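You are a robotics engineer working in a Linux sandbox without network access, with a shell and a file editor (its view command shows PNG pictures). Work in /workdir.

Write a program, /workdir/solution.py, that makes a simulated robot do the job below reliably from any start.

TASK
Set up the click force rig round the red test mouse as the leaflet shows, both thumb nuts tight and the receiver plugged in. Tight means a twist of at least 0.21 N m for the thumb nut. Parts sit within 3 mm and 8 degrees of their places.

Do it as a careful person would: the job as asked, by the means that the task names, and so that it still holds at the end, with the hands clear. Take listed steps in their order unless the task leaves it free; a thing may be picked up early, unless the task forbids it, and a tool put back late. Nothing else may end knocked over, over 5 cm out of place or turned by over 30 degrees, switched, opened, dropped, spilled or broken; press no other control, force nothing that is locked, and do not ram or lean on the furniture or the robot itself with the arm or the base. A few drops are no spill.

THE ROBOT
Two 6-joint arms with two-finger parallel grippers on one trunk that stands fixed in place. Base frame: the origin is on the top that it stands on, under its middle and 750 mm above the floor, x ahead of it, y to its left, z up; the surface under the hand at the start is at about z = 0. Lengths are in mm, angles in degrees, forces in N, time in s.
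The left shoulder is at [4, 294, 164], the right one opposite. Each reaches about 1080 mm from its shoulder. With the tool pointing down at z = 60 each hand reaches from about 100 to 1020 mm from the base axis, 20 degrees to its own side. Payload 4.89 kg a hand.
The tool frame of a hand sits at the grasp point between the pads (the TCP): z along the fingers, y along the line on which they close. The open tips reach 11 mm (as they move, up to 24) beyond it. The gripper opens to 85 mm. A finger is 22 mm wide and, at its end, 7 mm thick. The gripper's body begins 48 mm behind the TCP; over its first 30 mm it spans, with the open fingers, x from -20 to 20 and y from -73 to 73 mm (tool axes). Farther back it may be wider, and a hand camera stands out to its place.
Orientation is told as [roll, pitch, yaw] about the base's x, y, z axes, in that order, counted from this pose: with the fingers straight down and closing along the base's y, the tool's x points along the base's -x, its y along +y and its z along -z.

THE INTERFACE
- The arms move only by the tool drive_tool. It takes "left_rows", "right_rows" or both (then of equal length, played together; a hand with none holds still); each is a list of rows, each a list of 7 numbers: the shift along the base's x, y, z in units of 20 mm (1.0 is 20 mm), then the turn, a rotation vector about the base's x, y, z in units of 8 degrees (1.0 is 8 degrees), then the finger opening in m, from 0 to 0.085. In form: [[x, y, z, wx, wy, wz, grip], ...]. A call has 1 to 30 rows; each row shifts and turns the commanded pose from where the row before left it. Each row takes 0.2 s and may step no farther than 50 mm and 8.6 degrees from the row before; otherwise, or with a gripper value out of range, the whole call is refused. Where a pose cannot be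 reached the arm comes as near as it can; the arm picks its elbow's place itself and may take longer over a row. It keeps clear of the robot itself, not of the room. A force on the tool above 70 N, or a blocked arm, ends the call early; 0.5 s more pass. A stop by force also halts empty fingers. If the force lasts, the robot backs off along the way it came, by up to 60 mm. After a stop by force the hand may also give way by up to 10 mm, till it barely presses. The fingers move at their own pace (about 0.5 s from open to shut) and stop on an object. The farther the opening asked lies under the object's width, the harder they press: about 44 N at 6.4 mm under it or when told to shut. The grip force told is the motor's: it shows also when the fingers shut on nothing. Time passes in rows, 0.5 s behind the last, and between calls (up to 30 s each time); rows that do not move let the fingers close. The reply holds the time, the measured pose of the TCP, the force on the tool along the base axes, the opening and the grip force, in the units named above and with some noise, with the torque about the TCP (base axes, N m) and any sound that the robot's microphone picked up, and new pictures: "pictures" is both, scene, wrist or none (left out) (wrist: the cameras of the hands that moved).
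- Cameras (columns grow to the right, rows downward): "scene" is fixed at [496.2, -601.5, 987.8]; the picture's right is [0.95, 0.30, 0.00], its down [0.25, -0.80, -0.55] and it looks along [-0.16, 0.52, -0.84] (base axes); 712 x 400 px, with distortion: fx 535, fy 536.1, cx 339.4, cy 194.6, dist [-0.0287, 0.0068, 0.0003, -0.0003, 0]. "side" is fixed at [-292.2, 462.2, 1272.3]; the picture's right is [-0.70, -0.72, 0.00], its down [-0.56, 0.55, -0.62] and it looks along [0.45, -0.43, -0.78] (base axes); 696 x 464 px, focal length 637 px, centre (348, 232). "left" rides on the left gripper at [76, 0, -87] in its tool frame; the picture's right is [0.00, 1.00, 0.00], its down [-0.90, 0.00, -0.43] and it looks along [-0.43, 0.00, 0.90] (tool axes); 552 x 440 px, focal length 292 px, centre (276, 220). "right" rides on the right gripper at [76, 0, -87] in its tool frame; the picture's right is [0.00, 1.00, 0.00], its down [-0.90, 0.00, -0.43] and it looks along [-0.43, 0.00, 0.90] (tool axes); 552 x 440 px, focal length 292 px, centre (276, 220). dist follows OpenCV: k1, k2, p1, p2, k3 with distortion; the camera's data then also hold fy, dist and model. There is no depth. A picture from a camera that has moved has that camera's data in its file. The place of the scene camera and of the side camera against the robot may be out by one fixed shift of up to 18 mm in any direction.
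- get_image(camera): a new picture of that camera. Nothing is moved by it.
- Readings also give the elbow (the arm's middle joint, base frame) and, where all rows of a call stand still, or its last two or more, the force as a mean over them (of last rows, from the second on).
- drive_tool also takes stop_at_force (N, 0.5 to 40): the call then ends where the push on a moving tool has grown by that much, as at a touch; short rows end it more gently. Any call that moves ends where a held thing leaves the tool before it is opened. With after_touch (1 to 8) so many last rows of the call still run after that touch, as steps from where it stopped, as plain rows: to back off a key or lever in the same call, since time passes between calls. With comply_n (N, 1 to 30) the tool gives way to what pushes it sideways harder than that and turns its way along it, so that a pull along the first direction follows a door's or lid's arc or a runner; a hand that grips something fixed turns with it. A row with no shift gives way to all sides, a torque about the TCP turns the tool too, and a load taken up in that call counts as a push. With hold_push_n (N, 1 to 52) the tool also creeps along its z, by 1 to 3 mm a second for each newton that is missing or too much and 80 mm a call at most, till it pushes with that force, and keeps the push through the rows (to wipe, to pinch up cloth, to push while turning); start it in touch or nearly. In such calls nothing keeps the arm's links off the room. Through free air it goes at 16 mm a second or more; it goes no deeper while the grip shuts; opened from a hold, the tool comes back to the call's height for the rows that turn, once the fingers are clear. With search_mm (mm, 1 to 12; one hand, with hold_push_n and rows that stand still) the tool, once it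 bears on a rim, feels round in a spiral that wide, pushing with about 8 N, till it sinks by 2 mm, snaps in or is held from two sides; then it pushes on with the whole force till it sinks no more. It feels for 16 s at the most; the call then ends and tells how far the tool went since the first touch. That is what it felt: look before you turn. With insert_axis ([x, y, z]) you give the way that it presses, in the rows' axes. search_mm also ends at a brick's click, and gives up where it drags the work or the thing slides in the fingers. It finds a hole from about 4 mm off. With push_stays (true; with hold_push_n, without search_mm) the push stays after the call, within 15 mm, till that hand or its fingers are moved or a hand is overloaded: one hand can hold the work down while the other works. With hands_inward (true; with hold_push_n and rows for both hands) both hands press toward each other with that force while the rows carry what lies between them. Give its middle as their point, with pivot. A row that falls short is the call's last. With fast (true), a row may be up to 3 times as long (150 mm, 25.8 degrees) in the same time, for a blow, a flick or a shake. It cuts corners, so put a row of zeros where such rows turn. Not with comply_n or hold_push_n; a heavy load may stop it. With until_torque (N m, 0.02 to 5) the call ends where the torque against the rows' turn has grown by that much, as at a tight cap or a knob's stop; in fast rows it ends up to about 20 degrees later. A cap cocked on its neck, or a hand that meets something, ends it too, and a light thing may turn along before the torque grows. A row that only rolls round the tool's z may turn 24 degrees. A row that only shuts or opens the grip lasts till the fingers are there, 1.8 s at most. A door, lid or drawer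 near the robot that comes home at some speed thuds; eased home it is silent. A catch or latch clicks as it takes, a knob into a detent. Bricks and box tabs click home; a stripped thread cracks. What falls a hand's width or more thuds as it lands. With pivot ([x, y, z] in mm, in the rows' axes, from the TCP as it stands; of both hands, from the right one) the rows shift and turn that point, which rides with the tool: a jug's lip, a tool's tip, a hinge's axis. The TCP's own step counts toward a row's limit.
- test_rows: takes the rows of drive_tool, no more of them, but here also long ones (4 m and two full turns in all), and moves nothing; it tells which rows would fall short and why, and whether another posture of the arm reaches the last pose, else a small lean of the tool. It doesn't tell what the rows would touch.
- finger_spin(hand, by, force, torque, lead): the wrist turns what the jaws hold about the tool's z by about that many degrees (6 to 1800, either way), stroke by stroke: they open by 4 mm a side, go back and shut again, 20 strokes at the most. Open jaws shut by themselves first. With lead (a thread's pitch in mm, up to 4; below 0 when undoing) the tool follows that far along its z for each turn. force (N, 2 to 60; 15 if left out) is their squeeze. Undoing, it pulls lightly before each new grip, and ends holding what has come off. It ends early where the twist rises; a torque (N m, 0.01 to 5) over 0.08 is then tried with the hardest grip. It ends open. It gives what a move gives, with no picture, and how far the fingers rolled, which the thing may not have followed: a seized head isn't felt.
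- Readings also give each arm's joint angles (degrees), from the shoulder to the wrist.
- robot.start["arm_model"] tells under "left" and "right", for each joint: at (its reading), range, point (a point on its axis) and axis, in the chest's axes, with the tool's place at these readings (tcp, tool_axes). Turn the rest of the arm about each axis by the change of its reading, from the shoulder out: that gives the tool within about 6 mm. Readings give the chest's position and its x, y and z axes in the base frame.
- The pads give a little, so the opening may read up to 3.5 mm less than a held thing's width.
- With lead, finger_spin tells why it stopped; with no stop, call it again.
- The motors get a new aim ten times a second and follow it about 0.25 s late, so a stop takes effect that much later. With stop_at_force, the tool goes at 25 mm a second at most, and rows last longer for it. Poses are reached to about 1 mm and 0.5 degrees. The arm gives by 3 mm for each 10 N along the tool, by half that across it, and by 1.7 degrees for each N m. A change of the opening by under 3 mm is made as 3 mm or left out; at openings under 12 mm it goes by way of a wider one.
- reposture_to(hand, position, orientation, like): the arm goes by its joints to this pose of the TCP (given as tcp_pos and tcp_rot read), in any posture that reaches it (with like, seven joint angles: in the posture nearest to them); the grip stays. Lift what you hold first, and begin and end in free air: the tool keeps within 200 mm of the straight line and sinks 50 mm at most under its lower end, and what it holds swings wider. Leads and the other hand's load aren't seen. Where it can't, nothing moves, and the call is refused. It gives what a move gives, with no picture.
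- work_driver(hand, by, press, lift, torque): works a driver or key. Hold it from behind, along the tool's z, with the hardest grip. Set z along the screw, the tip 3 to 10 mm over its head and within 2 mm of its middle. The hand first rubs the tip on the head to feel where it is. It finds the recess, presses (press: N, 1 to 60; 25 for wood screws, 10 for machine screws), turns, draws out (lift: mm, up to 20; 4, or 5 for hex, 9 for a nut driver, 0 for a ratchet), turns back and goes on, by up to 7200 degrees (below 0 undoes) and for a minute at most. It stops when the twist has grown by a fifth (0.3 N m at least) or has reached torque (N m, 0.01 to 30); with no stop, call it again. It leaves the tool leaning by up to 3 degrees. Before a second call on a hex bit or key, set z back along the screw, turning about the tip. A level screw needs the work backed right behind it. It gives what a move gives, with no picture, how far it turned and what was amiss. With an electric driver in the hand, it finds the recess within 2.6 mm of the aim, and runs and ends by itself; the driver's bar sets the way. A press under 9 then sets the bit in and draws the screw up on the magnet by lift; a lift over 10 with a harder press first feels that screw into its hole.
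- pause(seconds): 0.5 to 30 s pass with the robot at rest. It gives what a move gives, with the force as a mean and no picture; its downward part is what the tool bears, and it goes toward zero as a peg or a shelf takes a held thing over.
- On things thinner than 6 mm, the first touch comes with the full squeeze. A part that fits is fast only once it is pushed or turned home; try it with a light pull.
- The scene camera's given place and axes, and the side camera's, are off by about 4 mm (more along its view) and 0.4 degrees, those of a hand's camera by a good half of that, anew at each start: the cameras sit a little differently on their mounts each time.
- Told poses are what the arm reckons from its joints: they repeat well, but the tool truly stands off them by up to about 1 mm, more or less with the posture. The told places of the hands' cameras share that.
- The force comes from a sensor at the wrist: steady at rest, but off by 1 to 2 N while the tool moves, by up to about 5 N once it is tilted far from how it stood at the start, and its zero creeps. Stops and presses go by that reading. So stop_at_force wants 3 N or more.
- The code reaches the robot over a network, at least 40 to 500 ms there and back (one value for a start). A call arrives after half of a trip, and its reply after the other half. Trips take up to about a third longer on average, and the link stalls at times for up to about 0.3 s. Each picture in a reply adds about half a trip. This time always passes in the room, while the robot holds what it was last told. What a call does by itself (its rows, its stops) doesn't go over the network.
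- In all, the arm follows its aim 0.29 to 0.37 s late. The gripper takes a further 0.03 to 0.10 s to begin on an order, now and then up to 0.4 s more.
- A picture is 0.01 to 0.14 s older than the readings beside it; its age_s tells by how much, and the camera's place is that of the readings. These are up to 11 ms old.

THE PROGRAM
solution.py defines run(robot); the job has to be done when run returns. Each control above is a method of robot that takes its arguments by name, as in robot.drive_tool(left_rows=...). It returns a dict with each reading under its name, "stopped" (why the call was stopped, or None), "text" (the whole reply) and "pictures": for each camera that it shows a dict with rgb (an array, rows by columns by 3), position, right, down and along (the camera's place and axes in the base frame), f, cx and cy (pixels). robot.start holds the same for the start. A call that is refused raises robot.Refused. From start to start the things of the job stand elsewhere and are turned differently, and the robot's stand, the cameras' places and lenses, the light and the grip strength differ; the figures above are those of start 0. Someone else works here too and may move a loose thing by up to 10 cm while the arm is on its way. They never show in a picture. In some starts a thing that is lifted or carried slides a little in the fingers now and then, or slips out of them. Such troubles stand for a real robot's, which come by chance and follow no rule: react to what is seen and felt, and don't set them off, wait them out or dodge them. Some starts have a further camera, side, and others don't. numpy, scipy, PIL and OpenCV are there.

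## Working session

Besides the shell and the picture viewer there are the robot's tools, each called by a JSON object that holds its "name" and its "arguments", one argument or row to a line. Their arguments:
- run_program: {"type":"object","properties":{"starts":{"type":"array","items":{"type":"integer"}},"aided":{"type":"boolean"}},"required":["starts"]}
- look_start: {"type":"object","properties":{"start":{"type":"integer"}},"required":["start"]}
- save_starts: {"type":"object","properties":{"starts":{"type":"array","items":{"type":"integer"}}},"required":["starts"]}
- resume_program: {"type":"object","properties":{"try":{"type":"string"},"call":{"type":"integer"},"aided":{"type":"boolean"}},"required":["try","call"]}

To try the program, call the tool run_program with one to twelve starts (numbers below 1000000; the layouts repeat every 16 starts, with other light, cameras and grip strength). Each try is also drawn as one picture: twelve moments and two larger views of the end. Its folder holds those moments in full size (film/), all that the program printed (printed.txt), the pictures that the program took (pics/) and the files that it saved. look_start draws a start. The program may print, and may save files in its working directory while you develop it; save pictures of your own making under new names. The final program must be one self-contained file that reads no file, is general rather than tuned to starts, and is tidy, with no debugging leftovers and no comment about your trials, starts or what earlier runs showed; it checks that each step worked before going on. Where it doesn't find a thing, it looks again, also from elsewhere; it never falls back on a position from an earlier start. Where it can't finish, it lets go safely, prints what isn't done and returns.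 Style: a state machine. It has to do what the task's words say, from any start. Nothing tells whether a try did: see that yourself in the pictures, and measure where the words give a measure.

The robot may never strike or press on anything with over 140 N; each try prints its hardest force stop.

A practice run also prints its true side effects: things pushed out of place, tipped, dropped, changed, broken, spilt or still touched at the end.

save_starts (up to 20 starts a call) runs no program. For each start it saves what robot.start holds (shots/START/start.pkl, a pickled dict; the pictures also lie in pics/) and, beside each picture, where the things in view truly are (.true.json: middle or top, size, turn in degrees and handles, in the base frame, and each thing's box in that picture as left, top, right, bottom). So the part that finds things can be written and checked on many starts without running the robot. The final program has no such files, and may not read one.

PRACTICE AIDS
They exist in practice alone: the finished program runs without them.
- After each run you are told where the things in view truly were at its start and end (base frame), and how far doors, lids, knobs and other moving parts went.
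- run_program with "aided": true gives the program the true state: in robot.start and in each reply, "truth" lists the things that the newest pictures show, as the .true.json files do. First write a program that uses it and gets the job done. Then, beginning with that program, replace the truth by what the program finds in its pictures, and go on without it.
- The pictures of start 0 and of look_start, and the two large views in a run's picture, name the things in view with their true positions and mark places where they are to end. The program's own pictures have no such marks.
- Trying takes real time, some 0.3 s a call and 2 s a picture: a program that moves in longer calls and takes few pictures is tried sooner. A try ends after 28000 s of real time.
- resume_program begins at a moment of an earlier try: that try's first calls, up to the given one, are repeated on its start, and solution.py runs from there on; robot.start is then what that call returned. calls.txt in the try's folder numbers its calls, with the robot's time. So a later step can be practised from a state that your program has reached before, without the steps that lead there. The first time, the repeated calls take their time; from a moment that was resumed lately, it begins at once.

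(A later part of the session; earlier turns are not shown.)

```bash
cd /workdir && cat src/40_vision.py src/45_finding.py
```

```text
# ---------------------------------------------------------------------------- fitting shapes to pictures

@dataclass
class Camera:
    """What has been learnt about a hand's camera: how it sits off its told place, and its colour cast."""
    mount_error: np.ndarray = field(default_factory=lambda: np.zeros(6))
    offsets: list = field(default_factory=list)
    tints: list = field(default_factory=list)


class View:
    """A picture of a hand's camera, with the part of it that the robot leaves clear."""

    def __init__(self, picture, camera, tcp, gap, robot_balls=()):
        self.focal, self.middle = float(picture["f"]), np.array([picture["cx"], picture["cy"]]) - 0.5
        image = cv2.GaussianBlur(picture["rgb"].astype(np.float32), (0, 0), 0.6) + 6
        if len(camera.tints) < 5:
            camera.tints.append(np.median((image / image.mean(axis=2, keepdims=True))[:260:4, ::4], axis=(0, 1)))
        self.image = image / np.median(camera.tints, axis=0)
        told = shift(picture["position"])
        told[:3, :3] = Rotation.from_matrix(np.array([picture[key] for key in ("right", "down", "along")]).T).as_matrix()
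        camera.offsets.append((told @ inverse(CAMERA_MOUNT))[:3, 3] - tcp)
        self.tool = shift(-np.median(camera.offsets, axis=0)) @ told @ inverse(CAMERA_MOUNT)
        self.gap, self.robot_balls = gap, robot_balls
        self.place(camera.mount_error)
        self.mask_robot()

    def place(self, mount_error):
        """Sets the camera's pose, in the frame of the arm's own readings."""
        self.pose = self.tool @ CAMERA_MOUNT @ shift(mount_error[:3]) @ turn(mount_error[3:])
        self.eye = self.pose[:3, 3]

    def mask_robot(self):
        clear = np.ones(self.image.shape[:2], np.uint8)
        for low, high in hand_boxes(self.gap)[:-2]:
            self.fill(clear, apply(self.tool, box_corners(np.maximum(low, (-99, -99, -100)), high)), 0)
        for *centre, radius in self.robot_balls:
            if self.depth(centre) > radius + 20:
                across = np.linalg.svd([centre - self.eye])[2][1:]
                self.fill(clear, centre + circle(1.15 * radius, count=12)[:, :2] @ across, 0)
        self.clear = cv2.erode(clear, np.ones((3, 3), np.uint8), borderValue=0)

    def moved_with_hand(self, other):
        """This picture as if taken from where the other was, which is right for what the hand holds."""
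        view = copy.copy(self)
        view.tool, view.pose, view.eye = other.tool, other.pose, other.eye
        return view

    def depth(self, points):
        return (np.asarray(points) - self.eye) @ self.pose[:3, 2]

    def scale(self, point):
        """Pixels for each mm at the point."""
        return self.focal / max(self.depth(point), 20.0)

    def project(self, points):
        local = (np.asarray(points) - self.eye) @ self.pose[:3, :3]
        return local[..., :2] / np.maximum(local[..., 2:], 5.0) * self.focal + self.middle

    def on_level(self, pixels, z):
        """Where the pixels' rays meet a level plane."""
        flat = (np.asarray(pixels, float) - self.middle) / self.focal
        rays = flat @ self.pose[:3, :2].T + self.pose[:3, 2]
        return self.eye + rays * (z - self.eye[2]) / np.minimum(rays[..., 2:], -1e-3)

    def shows(self, pixels):
        rows, columns = self.clear.shape
        at = np.clip(np.round(pixels), 0, (columns - 1, rows - 1)).astype(int)
        return self.clear[at[..., 1], at[..., 0]] > 0

    def overlooks(self, point, radius=0.0):
        """Whether the place lies in the picture, near and steeply enough under the camera to be made out."""
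        ray, reach = np.subtract(point, self.eye), self.middle + radius * self.scale(point)
        return np.linalg.norm(ray) < min(520, -1.6 * ray[2]) and (np.abs(self.project(point) - self.middle) < reach).all()

    def covers(self, things, pixel):
        return hidden(self.eye, self.on_level([pixel], -50.0), things)[0]

    def fill(self, canvas, points, value):
        hull = cv2.convexHull(np.round(self.project(points)).astype(np.int32))
        cv2.fillConvexPoly(canvas, hull, value)

    def cover(self, solids, margin=0):
        """The pixels that these convex solids, each given by its points, take up."""
        canvas = np.zeros_like(self.clear)
        for points in solids:
            self.fill(canvas, points, 1)
        return (cv2.dilate(canvas, np.ones((2 * margin + 1,) * 2, np.uint8)) if margin else canvas).view(bool)

    def silhouette(self, things, margin=0):
        return self.cover([apply(thing.pose, piece.points) for thing in things for piece in thing.shape.pieces], margin)

    def painted_share(self, thing, others=()):
        """How much of a part's visible surface shows its paint, as a share (up to 1) of what is to be expected."""
        rows, columns = np.nonzero(self.silhouette([thing]) & self.clear.view(bool))
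        pixels = np.c_[columns, rows][::len(rows) // 300 + 1]
        if len(pixels) and others:
            rays, back = self.on_level(pixels, self.eye[2] - 1), inverse(thing.pose)
            depths = np.min([piece.entry(apply(back, self.eye), apply(back, rays)) for piece in thing.shape.pieces], axis=0)
            hit = np.isfinite(depths)
            pixels = pixels[hit][~hidden(self.eye, self.eye + (rays[hit] - self.eye) * depths[hit, None], others)]
        shown = self.paints[PARTS[thing.kind].paint][pixels[:, 1], pixels[:, 0]]
        return min(1.0, np.count_nonzero(shown) / (len(shown) + 1) / (0.12 if thing.kind == "pin" else 0.3))

    def sample(self, pixels):
        return cv2.remap(self.image, pixels.astype(np.float32), None, cv2.INTER_CUBIC, borderMode=cv2.BORDER_REPLICATE)

    def paints(self):
        """For each paint, how strongly (0 to 4) each pixel shows it."""
        hue, saturation, _ = cv2.split(cv2.cvtColor(self.image.astype(np.float32) / 255, cv2.COLOR_RGB2HSV))
        light = np.log(self.image.mean(axis=2))
        window = np.ones((int(36 * self.focal / (self.eye[2] - 20)) | 1,) * 2, np.uint8)
        grey, vivid = saturation < 0.3, np.digitize(saturation, (0.38,))
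        usual = cv2.medianBlur((light * 40).astype(np.uint8), min(2 * len(window) + 1, 201)) / 40
        bright = cv2.morphologyEx(light, cv2.MORPH_TOPHAT, window)
        maps = {"white": grey * (bright > 0.22) * (1 + np.digitize(np.minimum(bright, light - usual + 0.08), (0.22, 0.45, 0.8))),
                "black": grey * np.digitize(cv2.morphologyEx(light, cv2.MORPH_BLACKHAT, window), (0.3, 0.6, 1.0))}
        for paint, middle, spread in (("red", -3, 13), ("orange", 20, 10), ("brass", 45, 15), ("blue", 218, 20)):
            maps[paint] = (np.abs(wrapped(hue - middle)) < spread) * (saturation > 0.48 if paint == "blue" else vivid)
        return {paint: (strength * self.clear).astype(np.uint8) for paint, strength in maps.items()}


def in_line(eye, thing, other, margin):
    """Whether the other thing may hide some of the thing from the eye."""
    sight, offset = thing.centre - eye, other.centre - eye
    share = np.clip(offset @ sight / (sight @ sight), 0, 1)
    return np.linalg.norm(offset - share * sight) < other.shape.radius + thing.shape.radius + margin


def hidden(eye, points, things):
    covered = np.zeros(len(points), bool)
    directions = unit(points - eye)
    for thing in things:
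        to_centre = thing.centre - eye
        if (to_centre @ to_centre - (directions @ to_centre) ** 2 < thing.shape.radius ** 2).any():
            back = inverse(thing.pose)
            for piece in thing.shape.pieces:
                covered |= piece.entry(apply(back, eye), apply(back, points)) < 0.985
    return covered


def along_loop(points, pixels):
    """Points a few pixels apart on a closed outline, and its outward normals in the picture."""
    sides = np.roll(pixels, -1, axis=0) - pixels
    lengths = np.linalg.norm(sides, axis=1) + 1e-9
    ends = np.cumsum(lengths)
    count = int(np.clip(min(ends[-1] / 2, 70 + ends[-1] / 10), 8, 500))
    marks = (np.arange(count) + 0.5) * ends[-1] / count
    side = np.searchsorted(ends, marks)
    share = (1 - (ends[side] - marks) / lengths[side])[:, None]
    normals = unit(sides[side, ::-1] * (1, -1))
    normals *= np.sign((normals * (pixels[side] - pixels.mean(0))).sum(1, keepdims=True))
    return points[side] * (1 - share) + points[(side + 1) % len(points)] * share, normals


class Outline:
    """The edges that a thing should show in a view, and the edges that the picture has near them."""
    PITCH = 0.5

    def __init__(self, thing, view, others=(), within=None):
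        eye = apply(inverse(thing.pose), view.eye)
        loops = [(None, paint, rim) for paint, rim, facing in thing.shape.marks if unit(eye - rim[0]) @ facing > 0.3]
        for piece in thing.shape.pieces:
            if piece.paint:
                pixels = view.project(apply(thing.pose, piece.points)).astype(np.float32)
                loops.append((piece, piece.paint, piece.points[cv2.convexHull(pixels, returnPoints=False).ravel()]))
        points, normals, paints = [], [], []
        shaded = np.linalg.norm(thing.centre - view.tool[:3, 3]) < 45
        for owner, paint, loop in loops:
            spots, outward = along_loop(loop, view.project(apply(thing.pose, loop)))
            seen = np.ones(len(spots), bool)
            for piece in thing.shape.pieces:
                if piece is not owner:
                    seen &= piece.entry(eye, spots) > (9.0 if piece.paint == paint else 0.995)
            points.append(spots[seen])
            normals.append(outward[seen])
            paints += ["steel" if shaded and paint in ("white", "cream") else paint] * int(seen.sum())
        points = apply(thing.pose, np.vstack(points))
        seen = view.shows(view.project(points))
        seen[seen] = ~hidden(view.eye, points[seen], others)
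        if within is not None:
            seen &= np.linalg.norm(points - within[0], axis=1) < within[1]
        self.view, self.share = view, seen.mean()
        self.points, self.normals, self.paints = points[seen], np.vstack(normals)[seen], np.array(paints)[seen]
        self.pixels = view.project(self.points)

    def scan(self, span):
        """Offsets and strengths (0 to 1) of the picture's edges along each normal."""
        steps = np.arange(-int(span / self.PITCH) - 3, int(span / self.PITCH) + 4) * self.PITCH
        colours = self.view.sample(self.pixels[:, None] + steps[:, None] * self.normals[:, None])
        level = np.einsum("nsc,nc->ns", colours, np.array([CONTRAST[paint] for paint in self.paints]))
        drop = level[:, :-4] - level[:, 4:]
        drop = np.where((self.paints == "steel")[:, None], np.maximum(drop, -0.7 * drop), drop)
        before, peak, after = drop[:, :-2], drop[:, 1:-1], drop[:, 2:]
        is_edge = (peak > before) & (peak >= after) & (peak > 0)
        offsets = steps[3:-3] + is_edge * self.PITCH * (before - after) / np.minimum(2 * (before + after - 2 * peak), -1e-6)
        contrast = peak / (colours[:, 3:-3].mean(axis=2) + 15)
        return offsets, is_edge * contrast ** 2 / (contrast ** 2 + 0.07 ** 2)

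    def slopes(self, freedoms, pivot):
        """Pixels that each edge moves outward for a unit of each freedom."""
        moved = [self.points + free[:3] + np.cross(np.radians(free[3:]), self.points - pivot) for free in freedoms]
        return ((self.view.project(moved) - self.pixels) * self.normals).sum(axis=2).T


def sliding(*directions):
    return [np.r_[direction, 0, 0, 0] for direction in directions]


def turning(thing, *axes):
    """Turns of the size that move the thing's ends by 1 mm."""
    return [np.r_[0, 0, 0, np.degrees(axis / thing.shape.radius)] for axis in axes]


@dataclass
class Fit:
    pose: np.ndarray
    score: float = 0.0
    share: float = 0.0
    edges: int = 0


def best_shift(slopes, strengths, reach, scale):
    """The step on a grid that lays the outline on the most edges, and that grid's pitch in pixels."""
    count = int(min(np.ceil(reach * scale), {1: 30, 2: 14, 3: 7}.get(slopes.shape[1], 2)))
    grid = np.array(list(itertools.product(np.linspace(-reach, reach, 2 * count + 1), repeat=slopes.shape[1])))
    pitch = max(reach * scale / count, 1.0)
    width = 0.8 * pitch / Outline.PITCH
    votes = np.minimum(cv2.GaussianBlur(strengths, (6 * int(width) + 7, 1), width) * width * 2.5, 1.0)
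    columns = np.clip(np.round(grid @ slopes.T / Outline.PITCH).astype(int) + votes.shape[1] // 2, 0, votes.shape[1] - 1)
    tally = votes[np.arange(len(votes)), columns].mean(axis=1) - 0.02 * (grid ** 2).sum(axis=1) / reach ** 2
    return grid[tally.argmax()], pitch


def fit(thing, views, freedoms, reach, others=(), within=None, stiffness=0.3, riders=()):
    """Moves the thing and its riders along the freedoms, by up to the reach, till their outlines lie on the pictures' edges."""
    pose, freedoms = thing.pose, np.array(freedoms)
    in_front = {each: [other for other in others if other is not each and any(in_line(view.eye, each, other, reach) for view in views)]
                for each in (thing, *riders)}
    for search in [reach, reach / 3, 0.0] if reach > 4 else [reach, 0.0]:
        trial = Thing(thing.kind, pose)
        outlines = [Outline(Thing(each.kind, pose @ inverse(thing.pose) @ each.pose), view, in_front[each], within)
                    for each in in_front for view in views]
        outlines = [outline for outline in outlines if len(outline.points) >= 6]
        if not outlines:
            return Fit(pose)
        scale = max(outline.view.scale(outline.points.mean(axis=0)) for outline in outlines)
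        scans = [outline.scan(1.8 * search * scale + 4) for outline in outlines]
        offsets, strengths = (np.vstack(parts) for parts in zip(*scans))
        slopes = np.vstack([outline.slopes(freedoms, trial.centre) for outline in outlines])
        step, slack = best_shift(slopes, strengths, search, scale) if search else (np.zeros(len(freedoms)), 1.0)
        for tolerance in np.geomspace(1.2 * slack, 0.55 + 0.12 * scale, 6):
            pull = strengths * np.exp(-0.5 * ((offsets - (slopes @ step)[:, None]) / tolerance) ** 2)
            weights, wanted = pull.max(axis=1), offsets[np.arange(len(pull)), pull.argmax(axis=1)]
            weighted = slopes.T * weights
            step = np.linalg.solve(weighted @ slopes + stiffness * np.eye(len(step)), weighted @ wanted)
        move = step @ freedoms
        pose = shift(trial.centre + move[:3]) @ turn(move[3:]) @ shift(-trial.centre) @ pose
    weights = (strengths * np.exp(-0.5 * ((offsets - (slopes @ step)[:, None]) / (0.45 + 0.27 * scale)) ** 2)).max(axis=1)
    telltale = np.isin(np.concatenate([outline.paints for outline in outlines]), ("hole", "wheel", "black"))
    score = 0.8 * weights.mean() + 0.2 * weights[telltale if telltale.sum() > 3 else slice(None)].mean()
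    return Fit(pose, float(score), max(outline.share for outline in outlines), len(weights))


def calibrated_mount(plate, views):
    """How a hand's camera sits off its told place, from views of the plate at several rolls of the wrist."""
    found = []
    for view in views:
        pose = fit(plate, [view], sliding(X, Y, Z), 8).pose
        pose = fit(Thing("plate", pose), [view], sliding(X, Y, Z) + turning(plate, X, Y, Z), 0).pose
        outline = Outline(Thing("plate", pose), view)
        offsets, strengths = outline.scan(2)
        pull = strengths * np.exp(-offsets ** 2)
        edge = outline.pixels + outline.normals * offsets[np.arange(len(pull)), pull.argmax(axis=1), None]
        weights = pull.max(axis=1) * np.where(outline.paints == "hole", 1.0, 0.3)
        found.append((view, apply(inverse(pose), outline.points), edge, outline.normals * weights[:, None]))

    def plate_pose(values):
        return shift(values[6], values[7], 0) @ plate.pose @ turn(values[8:11])

    def misfit(values):
        rows = [values[:3] / 20, values[3:6] / 0.8, values[8:10] / 0.3]
        for view, points, edge, normals in found:
            view.place(values[:6])
            rows.append(((view.project(apply(plate_pose(values), points)) - edge) * normals).sum(axis=1))
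        return np.concatenate(rows)

    values = least_squares(misfit, np.zeros(11), loss="soft_l1", f_scale=0.3).x
    return values[:6], plate_pose(values), float(np.std(misfit(values)))


# ---------------------------------------------------------------------------- finding things

def dark_spots(view, z):
    """Where small dark spots would lie if they were holes at this level."""
    light = np.log(view.image.mean(axis=2))
    depth = cv2.morphologyEx(light, cv2.MORPH_BLACKHAT, np.ones((15, 15), np.uint8))
    _, _, stats, centres = cv2.connectedComponentsWithStats(((depth > 0.55) & (view.clear > 0)).astype(np.uint8))
    spots = view.on_level(centres[1:], z)
    sizes = stats[1:, 2:4].max(axis=1) / np.array([view.scale(spot) for spot in spots])
    return spots[(sizes > 4) & (sizes < 18)]


def find_by_holes(kind, holes, level, views):
    """The thing whose pattern of holes shows best in the views, or None."""
    holes, best = np.c_[holes, np.full(len(holes), level)], None
    for view in views:
        spots, guesses = dark_spots(view, level), []
        for first, second in itertools.permutations(spots, 2):
            for a, b in itertools.combinations(holes, 2):
                if abs(np.linalg.norm(second - first) - np.linalg.norm(b - a)) < 2.5:
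                    pose = upright(first, heading(second - first) - heading(b - a)) @ shift(-a)
                    matches = (np.linalg.norm(apply(pose, holes)[:, None] - spots, axis=2).min(axis=1) < 3.5).sum()
                    if matches >= max(3, len(holes) - 2) and all(np.abs(pose - other).max() > 1.5 for other in guesses):
                        guesses.append(pose)
        for pose in guesses:
            thing = Thing(kind, pose)
            found = fit(thing, [view], sliding(X, Y, Z) + turning(thing, Z), 2)
            score = found.score * min(1.0, found.share / 0.8)
            if best is None or score > best.score:
                best = Thing(kind, upright(found.pose[:3, 3] * (1, 1, 0), heading(found.pose[:3, 0])), score)
    return best if best and best.score > 0.35 else None


def find_leaflet(views):
    """The leaflet, from a bright corner whose long side is its lower edge, or None."""
    guesses = []
    for view in views:
        light = view.image.min(axis=2)
        bright = ((light > 1.25 * np.median(light[view.clear > 0])) & (view.clear > 0)).astype(np.uint8)
        bright = cv2.morphologyEx(bright, cv2.MORPH_CLOSE, np.ones((7, 7), np.uint8))
        for contour in cv2.findContours(bright, cv2.RETR_EXTERNAL, cv2.CHAIN_APPROX_SIMPLE)[0]:
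            corners = view.on_level(cv2.approxPolyDP(contour, 2.5, True)[:, 0], 3.0)
            for start, end in zip(corners, np.roll(corners, -1, axis=0)):
                yaw = wrapped(heading(end - start) + 90)
                if 60 < np.linalg.norm(end - start) < 440 and abs(yaw) < 45:
                    for pose in (upright(start * (1, 1, 0), yaw) @ shift(0, -210, 0),
                                 upright(end * (1, 1, 0), yaw) @ shift(0, 210, 0)):
                        thing = Thing("leaflet", pose)
                        face = view.silhouette([thing]) & (view.clear > 0)
                        inks = sum(view.paints[paint][face].sum() for paint in ("red", "orange", "brass", "blue"))
                        if inks > 60 and bright[face].mean() > 0.4:
                            guesses.append(thing)
    fits = [fit(thing, views, sliding(X, Y) + turning(thing, Z), 6) for thing in guesses]
    best = max(fits, key=lambda found: found.score ** 2 * found.edges, default=None)
    return Thing("leaflet", best.pose, best.score) if best and best.score > 0.25 else None
```

```bash
cd /workdir && cat src/47_scene.py src/50_hand.py
```

```text
class Patch:
    """A patch of one paint in a view: its outline, and its middle, length and heading on the table."""

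    def __init__(self, view, pixels):
        self.view, self.hull = view, cv2.convexHull(pixels).astype(np.float32)
        (x, y), sides, yaw = cv2.minAreaRect(view.on_level(self.hull[:, 0], 12.0)[:, :2].astype(np.float32))
        self.spot, self.width, self.length = np.array([x, y, 12.0]), min(sides), max(sides)
        self.middle, self.yaw = view.project(self.spot), yaw + 90 * (sides[1] > sides[0])

    def likeness(self, hull):
        """How well it matches another convex outline: their common area over their joint area."""
        common = cv2.intersectConvexConvex(self.hull, hull)[0]
        return common / (cv2.contourArea(self.hull) + cv2.contourArea(hull) - common + 1e-6)

    def likeness_to(self, points):
        return self.likeness(cv2.convexHull(self.view.project(points).astype(np.float32)))


def level_freedoms(thing):
    """The ways in which a thing at rest on a level surface can be out of place."""
    is_round = thing.kind in PARTS and not PARTS[thing.kind].symmetry and abs(thing.pose[2, 2]) > 0.999
    return sliding(X, Y) + ([] if is_round else turning(thing, Z))


def overlap(first, second):
    """How deep two things would lie in each other."""
    if np.linalg.norm(first.centre - second.centre) > first.shape.radius + second.shape.radius:
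        return 0.0
    small, large = sorted((first, second), key=lambda thing: thing.shape.radius)
    points = apply(inverse(large.pose) @ small.pose, np.vstack([small.shape.skin] + [piece.centre for piece in small.shape.pieces]))
    return max(-(points @ piece.planes[:, :3].T + piece.planes[:, 3]).max(axis=1).min() for piece in large.shape.pieces)


def holder_under(thing):
    """The holder, in a list, where the thing is the receiver standing in it."""
    stands = thing.kind == "receiver" and thing.tilt < 1 and abs(thing.pose[2, 3] - HOLDER_FLOOR) < 1
    return [Thing("holder", raised(thing.pose, -HOLDER_FLOOR))] if stands else []


class Scene:
    """Where everything is: the fittings of the workplace, the loose parts and the parts built into the rig."""
    CREDIBLE, CERTAIN = 0.4, 0.64

    def __init__(self):
        self.fittings = {"mast": Thing("mast", np.eye(4))}
        self.loose, self.built = [], []
        self.work_radius = 540.0

    @property
    def things(self):
        return [*self.fittings.values(), *self.built, *self.loose]

    def ground(self, point):
        """The height of the level surface under the point."""
        for kind in ("plate", "rack", "holder"):
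            if kind in self.fittings:
                low, high = SHAPES[kind].boxes[0]
                local = apply(inverse(self.fittings[kind].pose), point)
                if (low < local)[:2].all() and (local < high)[:2].all():
                    return float(high[2])
        return 0.0

    def is_possible(self, thing):
        """Whether a part can rest like this: not on a brink, and not inside something else."""
        if holder_under(thing):
            return True
        return (len({self.ground(spot) for spot in thing.centre + circle(4, count=4)}) == 1
                and all(overlap(thing, other) < 2 for other in [*self.fittings.values(), *self.built]))

    def guesses(self, paint, patch):
        """The parts, in every way that they can rest, that a patch of paint might be, and how like it they look."""
        if paint == "white":  # of a standing pin, often only the top is lit
            pose = raised(shift(patch.view.on_level(patch.middle, 26.0)), -26.0)
            yield Thing("pin", pose), 0.2 + patch.likeness_to(apply(pose, circle(5, 26.0)))
        for kind, part in PARTS.items():
            if part.paint != paint or not 0.2 < patch.length / (2 * SHAPES[kind].radius) < 1.5:
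                continue
            for tilt, level in itertools.product(part.tilts, (0.0, PLATE_TOP, RACK_TOP)):
                in_holder = kind == "receiver" and tilt == 0
                attitude, floor = turn(Y, tilt), level + HOLDER_FLOOR * in_holder
                height = Thing(kind, resting_pose(kind, attitude, 0, (0, 0, floor))).centre[2]
                x, y, _ = patch.view.on_level(patch.middle, height)
                if level != (0.0 if in_holder else self.ground((x, y, 0))):
                    continue
                if in_holder:
                    yaws = range(-75, 90, 30)
                elif not part.symmetry and tilt % 180 == 0:
                    yaws = [0]
                else:
                    halved = part.reversible or (part.symmetry == 180 and tilt == 0)
                    turns = np.arange(0, 180 if halved else 360, 180 if SHAPES[kind].radius > 30 else 45)
                    yaws = patch.yaw + turns
                for angle in yaws:
                    pose = resting_pose(kind, attitude, angle, (x, y, floor))
                    yield Thing(kind, pose), 0.1 * (tilt % 180 == 0) + patch.likeness_to(apply(pose, SHAPES[kind].points))

    def weigh(self, thing, views, reach, others):
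        """The thing fitted to its best views, scored by its edges and its paint; None where they show too little."""
        results = []
        for view in sorted(views, key=lambda view: np.linalg.norm(view.eye - thing.centre)):
            if len(results) < 3 and view.overlooks(thing.centre, thing.shape.radius):
                found = fit(thing, [view], level_freedoms(thing), reach, others + holder_under(thing))
                result = Thing(thing.kind, found.pose, found.score * min(1.0, 0.5 + found.share / 1.6),
                               found.share ** 2 * view.scale(thing.centre), thing.failures)
                if found.share > 0.4:
                    result.score *= view.painted_share(result) if thing.kind in PARTS else 1.0
                    results.append(result)
        if not results:
            return None
        best = max(results, key=lambda result: result.sharpness * result.score)
        best.score = np.average([result.score for result in results], weights=[result.sharpness for result in results])
        return best

    def patches(self, view, paint):
        """The patches of a paint in the work area that are not on the rig's or the workplace's own surfaces."""
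        plate = self.fittings["plate"]
        alike = ("leaflet", "mast") if paint == "black" else ("leaflet",)
        margin = int(1000 / view.eye[2])
        ignored = view.silhouette([thing for thing in self.fittings.values() if thing.kind in alike]
                                  + [thing for thing in self.built if PARTS[thing.kind].paint == paint], margin)
        if paint == "white":
            bright = [piece.points for piece in plate.shape.pieces[2:]] + LETTERING
            ignored |= view.cover([apply(plate.pose, points) for points in bright], margin)
        patches = []
        for strength, span in itertools.product(range(1, int(view.paints[paint].max()) + 1), (3, 11)):
            mask = ((view.paints[paint] >= strength) & ~ignored).astype(np.uint8)
            groups = cv2.connectedComponents(cv2.dilate(mask, np.ones((span, span), np.uint8)))[1] * mask
            for rows, columns in value_indices(groups, ignore_value=0).values():
                if len(rows) > 14:
                    patch = Patch(view, np.c_[columns, rows].astype(np.int32))
                    if (view.overlooks(patch.spot) and np.linalg.norm(patch.spot - plate.centre) < self.work_radius
                            and patch.width > 3 and all(patch.likeness(other.hull) < 0.7 for other in patches)):
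                        patches.append(patch)
        return patches

    def discover(self, views, known):
        """Parts that account for the patches of paint that nothing known accounts for."""
        found, standing = [], [*self.fittings.values(), *self.built]
        for paint, view in itertools.product(dict.fromkeys(part.paint for part in PARTS.values()), views):
            for patch in self.patches(view, paint):
                sure = [thing for thing in known + found if thing.score > self.CERTAIN
                        and (PARTS[thing.kind].paint == paint or paint in ("white", "black"))]
                if view.covers(sure, patch.middle):
                    continue
                guesses = dict(self.guesses(paint, patch))
                options = []
                for guess in sorted(guesses, key=guesses.get, reverse=True)[:14]:
                    if guesses[guess] < 0.33 or (options and options[-1].score > 0.85):
                        break
                    option = self.weigh(guess, [view], np.clip(guess.shape.radius / 5, 4, 12), standing)
                    if option and option.score > self.CREDIBLE:
                        options.append(option)
                for option in sorted(options, key=lambda thing: -thing.score)[:3]:
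                    option = self.weigh(option, views, 3, standing + [thing for thing in sure if overlap(thing, option) < 2])
                    if option and self.is_possible(option):
                        found.append(option)
        return found

    def update(self, views):
        """Brings the loose things up to date with what the views show."""
        rack = self.fittings.get("rack")
        again = rack and self.weigh(rack, views, 4, self.things)
        if rack is None or (again and again.score < 0.3):
            rack = find_by_holes("rack", RACK_HOLES, RACK_TOP, views) or rack
        if rack:
            self.fittings["rack"] = rack

        unseen, seen = [], []
        for thing in self.loose:
            again = self.weigh(thing, views, 4, self.things)
            if again is None or (again.sharpness < 0.55 and again.score < thing.score):
                unseen.append(thing)
            else:
                seen.append(again)
        ranked = sorted(seen + unseen + self.discover(views, seen), key=lambda thing: -thing.score)
        self.loose = []
        for thing in ranked:
            surplus = sum(other.kind == thing.kind for other in self.loose + self.built) >= PARTS[thing.kind].count
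            if thing.score > (self.CERTAIN if surplus else self.CREDIBLE) \
                    and all(overlap(thing, other) < 2 for other in self.loose):
                self.loose.append(thing)
        for thing in reversed(self.loose):
            for holder in holder_under(thing):
                self.fittings["holder"] = self.weigh(holder, views, 6, [thing]) or holder

    def loose_of(self, kind):
        return [thing for thing in self.loose if thing.kind == kind]

    def forget_at(self, thing):
        self.loose = [other for other in self.loose if overlap(thing, other) < 2]

    def build(self, thing):
        self.forget_at(thing)
        self.built.append(thing)

    def nearest(self, thing, within):
        """The loose part of the same kind that is now about where the thing was, or None."""
        apart = {other: np.linalg.norm(other.centre - thing.centre) for other in self.loose_of(thing.kind)}
        return min((other for other in apart if apart[other] < within), key=apart.get, default=None)


# ---------------------------------------------------------------------------- one hand

class Hand:
    """Drives one arm, and keeps its commanded pose (aim), its latest readings and what it holds (load, grip)."""
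    PARKS = ((50, 350, 340), (25, 420, 400), (0, 460, 420), (75, 350, 340), (-20, 460, 420))  # swing, reach, height

    def __init__(self, robot, side):
        self.robot, self.side, self.other = robot, side, None
        self.linkage = Linkage(robot.start["arm_model"][side], robot.start["chest position"])
        self.outward, self.camera = -self.linkage.sense, Camera()
        self.load, self.grip = None, None
        self.read(robot.start)
        self.aim, self.opening = self.pose, WIDE_OPEN
        self.parks = [shift(self.linkage.foot * (1, 1, 0)) @ turn(Z, self.outward * swing)
                      @ tool_pose((out, -self.outward * Linkage.SIDESTEP, height)) for swing, out, height in self.PARKS]
        self.parked_balls = [self.balls(park) for park in self.parks]
        self.unreachable = []

    def read(self, reply):
        self.reply = reply
        self.pose = shift(reply[self.side + "_tcp_pos"])
        told = Rotation.from_euler("xyz", reply[self.side + "_tcp_rot"], degrees=True)
        self.pose[:3, :3] = told.as_matrix() @ np.diag([-1.0, 1.0, -1.0])
        self.gap = float(np.clip(reply[self.side + "_finger_gap"], 0, WIDE_OPEN))
        self.force = np.array(reply.get(self.side + "_mean force", reply[self.side + "_force"]), float)
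        self.heard = reply.get("text", "").partition("heard:")[2].partition("\n")[0]
        if self.load:
            self.load.pose = self.pose @ self.grip

    def balls(self, pose=None, limbs=("shoulder", "upper", "fore", "wrist", "hand")):
        solved = self.linkage.solve((self.pose if pose is None else pose)[None], self.gap)[1]
        return np.vstack([solved[limb][0] for limb in limbs])

    def line(self, start, end, step=30.0):
        """Poses one row apart, rolling the way round that the last joint allows."""
        tilt = np.cross(start[:3, 2], end[:3, 2])
        tilt = unit(tilt) * np.degrees(np.arctan2(np.linalg.norm(tilt), start[:3, 2] @ end[:3, 2]))
        roll = rotation_between(turn(tilt) @ start, end) @ end[:3, 2]

        def spaced(roll):
            count = int(np.ceil(max(distance(start, end) / step, np.hypot(np.linalg.norm(tilt), roll) / 8.3, 1)))
            poses = np.array([turn(tilt, k / count) @ start @ turn(Z, roll * k / count) for k in range(count + 1)])
            poses[:, :3, 3] = np.linspace(start[:3, 3], end[:3, 3], count + 1)
            return poses

        poses = spaced(roll)
        last_joint = np.unwrap(self.linkage.solve(poses, 0)[0][:, 5], period=360)
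        surplus = 360 * np.round(last_joint[-1] / 360)
        return list((spaced(roll - self.linkage.sense * surplus) if surplus else poses)[1:])

    def rows(self, poses):
        return {self.side + "_rows": [[*((end[:3, 3] - start[:3, 3]) / 20).tolist(),
                                       *(rotation_between(start, end) / 8).tolist(), self.opening / 1000]
                                      for start, end in zip([self.aim, *poses], poses)]}

    def drive(self, poses, look=False, **options):
        """Plays the poses as rows; returns False where the arm ended before the last."""
        for first in range(0, len(poses), 30):
            batch = poses[first:first + 30]
            if look and first + 30 >= len(poses):
                options["pictures"] = "wrist"
            self.read(self.robot.drive_tool(**self.rows(batch), **options))
            if self.reply["stopped"] or "out of reach" in self.reply["text"]:
                self.aim = self.pose
                return False
            self.aim = batch[-1]
        return True

    def follow(self, poses):
        if not self.drive(poses):
            raise Trouble(f"the {self.side} arm stopped on its way: {self.reply['stopped'] or 'out of reach'}")

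    def move(self, pose, step=30.0):
        self.follow(self.line(self.aim, pose, step))

    def settle(self, pose):
        """Moves to the pose, and takes out what the arm stays off it; it moves by whole mm and half degrees only."""
        self.move(pose)
        for _ in range(2):
            short, askew = (pose - self.pose)[:3, 3], rotation_between(self.pose, pose)
            short, askew = np.round(short) * (np.abs(short) > 0.6), np.round(2 * askew) / 2 * (np.abs(askew) > 0.35)
            if short.any() or askew.any():
                self.aim = shift(pose[:3, 3] - short) @ turn(-askew) @ shift(-pose[:3, 3]) @ pose
                self.move(pose)

    def trim(self, pose, point):
        """Picks the whole-mm steps that bring a point of the tool's frame, along the closing line, to where the pose has it."""
        steps, closing = np.mgrid[-1:2, -1:2, -1:2].reshape(3, -1).T, pose[:3, 1]
        for _ in range(3):
            left = apply(pose - self.pose, point) - steps
            best = (np.abs(left @ closing) + 0.1 * (left ** 2).sum(axis=1) + 0.1 * steps.any(axis=1)).argmin()
            if steps[best].any():
                self.move(shift(steps[best]) @ self.aim)

    def feel(self, pose, force, step=1.5):
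        """Creeps toward the pose; returns whether something stopped the hand."""
        return not self.drive(self.line(self.aim, pose, step), stop_at_force=force)

    def press(self, force):
        """Pushes the load straight down, feeling round for its way if it bears on a rim."""
        self.drive([self.aim] * 4, hold_push_n=force, search_mm=3, insert_axis=[0, 0, -1])
        self.aim = self.pose

    def spin(self, **arguments):
        """Turns what is between the fingers; returns why that stopped early, if it did."""
        self.read(self.robot.finger_spin(hand=self.side, **arguments))
        self.aim, self.opening = self.pose, self.gap
        return self.reply["stopped"] or ""

    def set_fingers(self, opening):
        self.opening = float(np.clip(opening, 0, WIDE_OPEN))
        self.drive([self.aim] * 2)

    def pinch(self, opening):
        """Like set_fingers, but slowly enough not to knock over what is balanced between the fingers."""
        rows = [[0.0] * 6 + [gap / 1000] for gap in np.linspace(self.opening, opening, int(abs(self.opening - opening) / 3) + 1)[1:]]
        self.opening = opening
        self.read(self.robot.drive_tool(**{self.side + "_rows": rows + rows[-1:]}))

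    def look(self):
        picture = self.robot.get_image(camera=self.side)["pictures"][self.side]
        balls = np.vstack([self.balls(limbs=("shoulder", "upper", "fore")), self.other.balls(), MAST_POLE])
        view = View(picture, self.camera, self.pose[:3, 3], self.gap, balls)
        if self.load:
            self.load.pose = view.tool @ self.grip
        return view


# ---------------------------------------------------------------------------- keeping clear

def extents(poses, boxes):
    """Lowest and highest corners, poses by boxes, of the upright boxes round the boxes that each pose carries."""
    middles = np.einsum("nij,bj->nbi", poses[:, :3, :3], boxes.mean(axis=1)) + poses[:, None, :3, 3]
    halves = np.einsum("nij,bj->nbi", np.abs(poses[:, :3, :3]), (boxes[:, 1] - boxes[:, 0]) / 2)
    return middles - halves, middles + halves


def lowest(poses, boxes):
    return extents(poses, boxes)[0][..., 2].min(axis=1)


def least_distance(points, poses, boxes, limit):
    """For each pose, how near the points come to the boxes that it carries, up to the limit."""
    def between(points, lows, highs):
        low, high = lows.reshape(-1, 3).min(axis=0) - limit, highs.reshape(-1, 3).max(axis=0) + limit
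        for axis in (2, 1, 0):
            points = points[(points[:, axis] > low[axis]) & (points[:, axis] < high[axis])]
        return points

    least = np.full(len(poses), float(limit))
    for first in range(0, len(poses), 6):
        batch = slice(first, first + 6)
        lows, highs = extents(poses[batch], boxes)
        around = between(points, lows, highs)
        for index, (low, high) in enumerate(boxes if len(around) else ()):
            near = between(around, lows[:, index], highs[:, index])
            if len(near):
                local = (near - poses[batch, None, :3, 3]) @ poses[batch, :3, :3]
                over = np.maximum(np.abs(local - (low + high) / 2) - (high - low) / 2, 0)
                least[batch] = np.minimum(least[batch], np.sqrt(np.einsum("npi,npi->np", over, over).min(axis=1)))
    return least


class Space:
    """Tells how much room an arm has among the things as they are now, and finds ways through them."""
    BERTH, CRUISE = 14.0, 52.0

    def __init__(self, scene, leave_out=None):
        self.leaflet = scene.fittings.get("leaflet")
        self.skin = np.vstack([apply(thing.pose, thing.shape.skin) for thing in scene.things if thing is not leave_out])
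        self.tall = cKDTree(self.skin[self.skin[:, 2] > 45][::5])

    def arm_room(self, hand, poses, gap, others):
        """For each pose, the room to spare: to the arm's limits, itself and tall things, then to each other arm pose."""
        joints, limbs = hand.linkage.solve(poses, gap)
        low, high = hand.linkage.limits.T
        body, arm, tip, whole = (np.concatenate([limbs[name] for name in names], axis=1) for names in (
            ("shoulder", "upper"), ("fore", "wrist"), ("wrist", "hand"), ("upper", "fore", "wrist", "hand")))
        room = [4 * np.minimum(joints - low - 6, high - joints - 6).min(axis=1), 4 * (joints[:, 2] - 22),
                4 * (68 - np.abs(joints[:, 4] - 90)), ball_gap(tip, body) - 43, ball_gap(limbs["hand"], limbs["fore"]) - 10,
                ball_gap(whole, MAST_POLE) - 22, (arm[..., 2] - arm[..., 3]).min(axis=1) - 60,
                (self.tall.query(arm[..., :3], distance_upper_bound=90)[0] - arm[..., 3]).min(axis=1) - 12]
        if self.leaflet:
            room.append(BENCH_DEPTH - (apply(inverse(self.leaflet.pose), tip[..., :3])[..., 0] + tip[..., 3]).max(axis=1))
        return np.array([np.min(room, axis=0)] + [ball_gap(whole, balls) - 40 for balls in others])

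    def finger_room(self, poses, width, opening):
        """For each pose, how near the hand comes to other things while it comes down and shuts."""
        boxes = hand_boxes(opening)
        skin = self.skin[self.skin[:, 2] > lowest(poses, hand_boxes(width)).min() - 1.2]
        room = [least_distance(skin, poses, hand_boxes(width)[:4], 10.0), lowest(poses, boxes[4:]) - 4,
                least_distance(self.skin, poses, boxes[-4:], 14.0) - 4]
        return np.min(room + [least_distance(skin, raised(poses, lift), boxes, 10.0) for lift in (0, 28, 56)], axis=0)

    def travel_room(self, hand, poses):
        """The room to spare for moving at speed: well off all things, and higher than any loose part stands."""
        poses = np.array(poses)
        room = list(self.arm_room(hand, poses, hand.gap, [hand.other.balls()]))
        moving = [(poses, hand_boxes(hand.gap))] + ([(poses @ hand.grip, hand.load.shape.boxes)] if hand.load else [])
        for carriers, boxes in moving:
            room += [least_distance(self.skin, carriers, boxes, self.BERTH) - self.BERTH, lowest(carriers, boxes) - self.CRUISE]
        return np.array(room)

    def waypoints(self, hand, start, goal):
        """Poses that a way might lead through: over its ends, and scattered between them."""
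        random, floor = np.random.default_rng(0), max(start[2, 3], goal[2, 3])
        poses = [raised(pose, floor + lift - pose[2, 3]) for pose in (start, goal) for lift in (1, 25, 50, 85, 130, 200)]
        for spread in np.geomspace(25, 200, 70):
            share = random.choice([0, 1, random.random()])
            point = start[:3, 3] * (1 - share) + goal[:3, 3] * share + random.normal(0, spread, 3)
            point = np.clip(point, (120, -620, min(start[2, 3], goal[2, 3])), (620, 620, 420))
            like = start if random.random() > share else goal
            poses.append(shift(point - like[:3, 3]) @ like if random.random() < 0.7
                         else tool_pose(point, hand.linkage.easy_yaw(point) + random.uniform(-120, 120)))
        return np.array(poses)

    def route(self, hand, goal):
        """The rows of a low and short way to the goal that nowhere has less room than its ends, or None."""
        ends = self.travel_room(hand, [hand.aim, goal])
        if ends[:2, 1].min() < -6 or ends[2, 1] < 0.5 - self.BERTH:
            return None
        needed = np.minimum(ends.min(axis=1, keepdims=True), 0) - 0.4
        direct = hand.line(hand.aim, goal)
        if (self.travel_room(hand, direct) >= needed).all():
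            return direct
        nodes = self.waypoints(hand, hand.aim, goal)
        nodes = np.array([hand.aim, goal, *nodes[(self.travel_room(hand, nodes) >= needed).all(axis=0)]])
        points, rolls = nodes[:, :3, 3], hand.linkage.solve(nodes, hand.gap)[0][:, 5]
        costs = np.linalg.norm((points[:, None] - points) * (1, 1, 2), axis=2) + 0.5 * np.abs(rolls[:, None] - rolls) + 15
        legs = {}
        while len(legs) < 250:
            before, way = dijkstra(costs, indices=0, return_predecessors=True)[1], [1]
            while way[0] > 0:
                way.insert(0, before[way[0]])
            if way[0] < 0:
                break
            for leg in zip(way, way[1:]):
                if leg not in legs:
                    legs[leg] = hand.line(*nodes[list(leg)])
                    blocked = (self.travel_room(hand, legs[leg]) < needed).any(axis=0)
                    if blocked.any():
                        costs += 40 * (costs > 0) * passes_near(points, legs[leg][blocked.argmax()][:3, 3], 25)
                        costs[leg] = 0
                        break
            else:
                return [pose for leg in zip(way, way[1:]) for pose in legs[leg]]
        return None


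def passes_near(points, spot, radius):
    """For each pair of points, whether the line between them passes within the radius of the spot."""
    lines, offsets = points - points[:, None], (spot - points)[:, None]
    share = np.clip((lines * offsets).sum(axis=2) / ((lines ** 2).sum(axis=2) + 1e-9), 0, 1)
    return np.linalg.norm(offsets - share[..., None] * lines, axis=2) < radius
```

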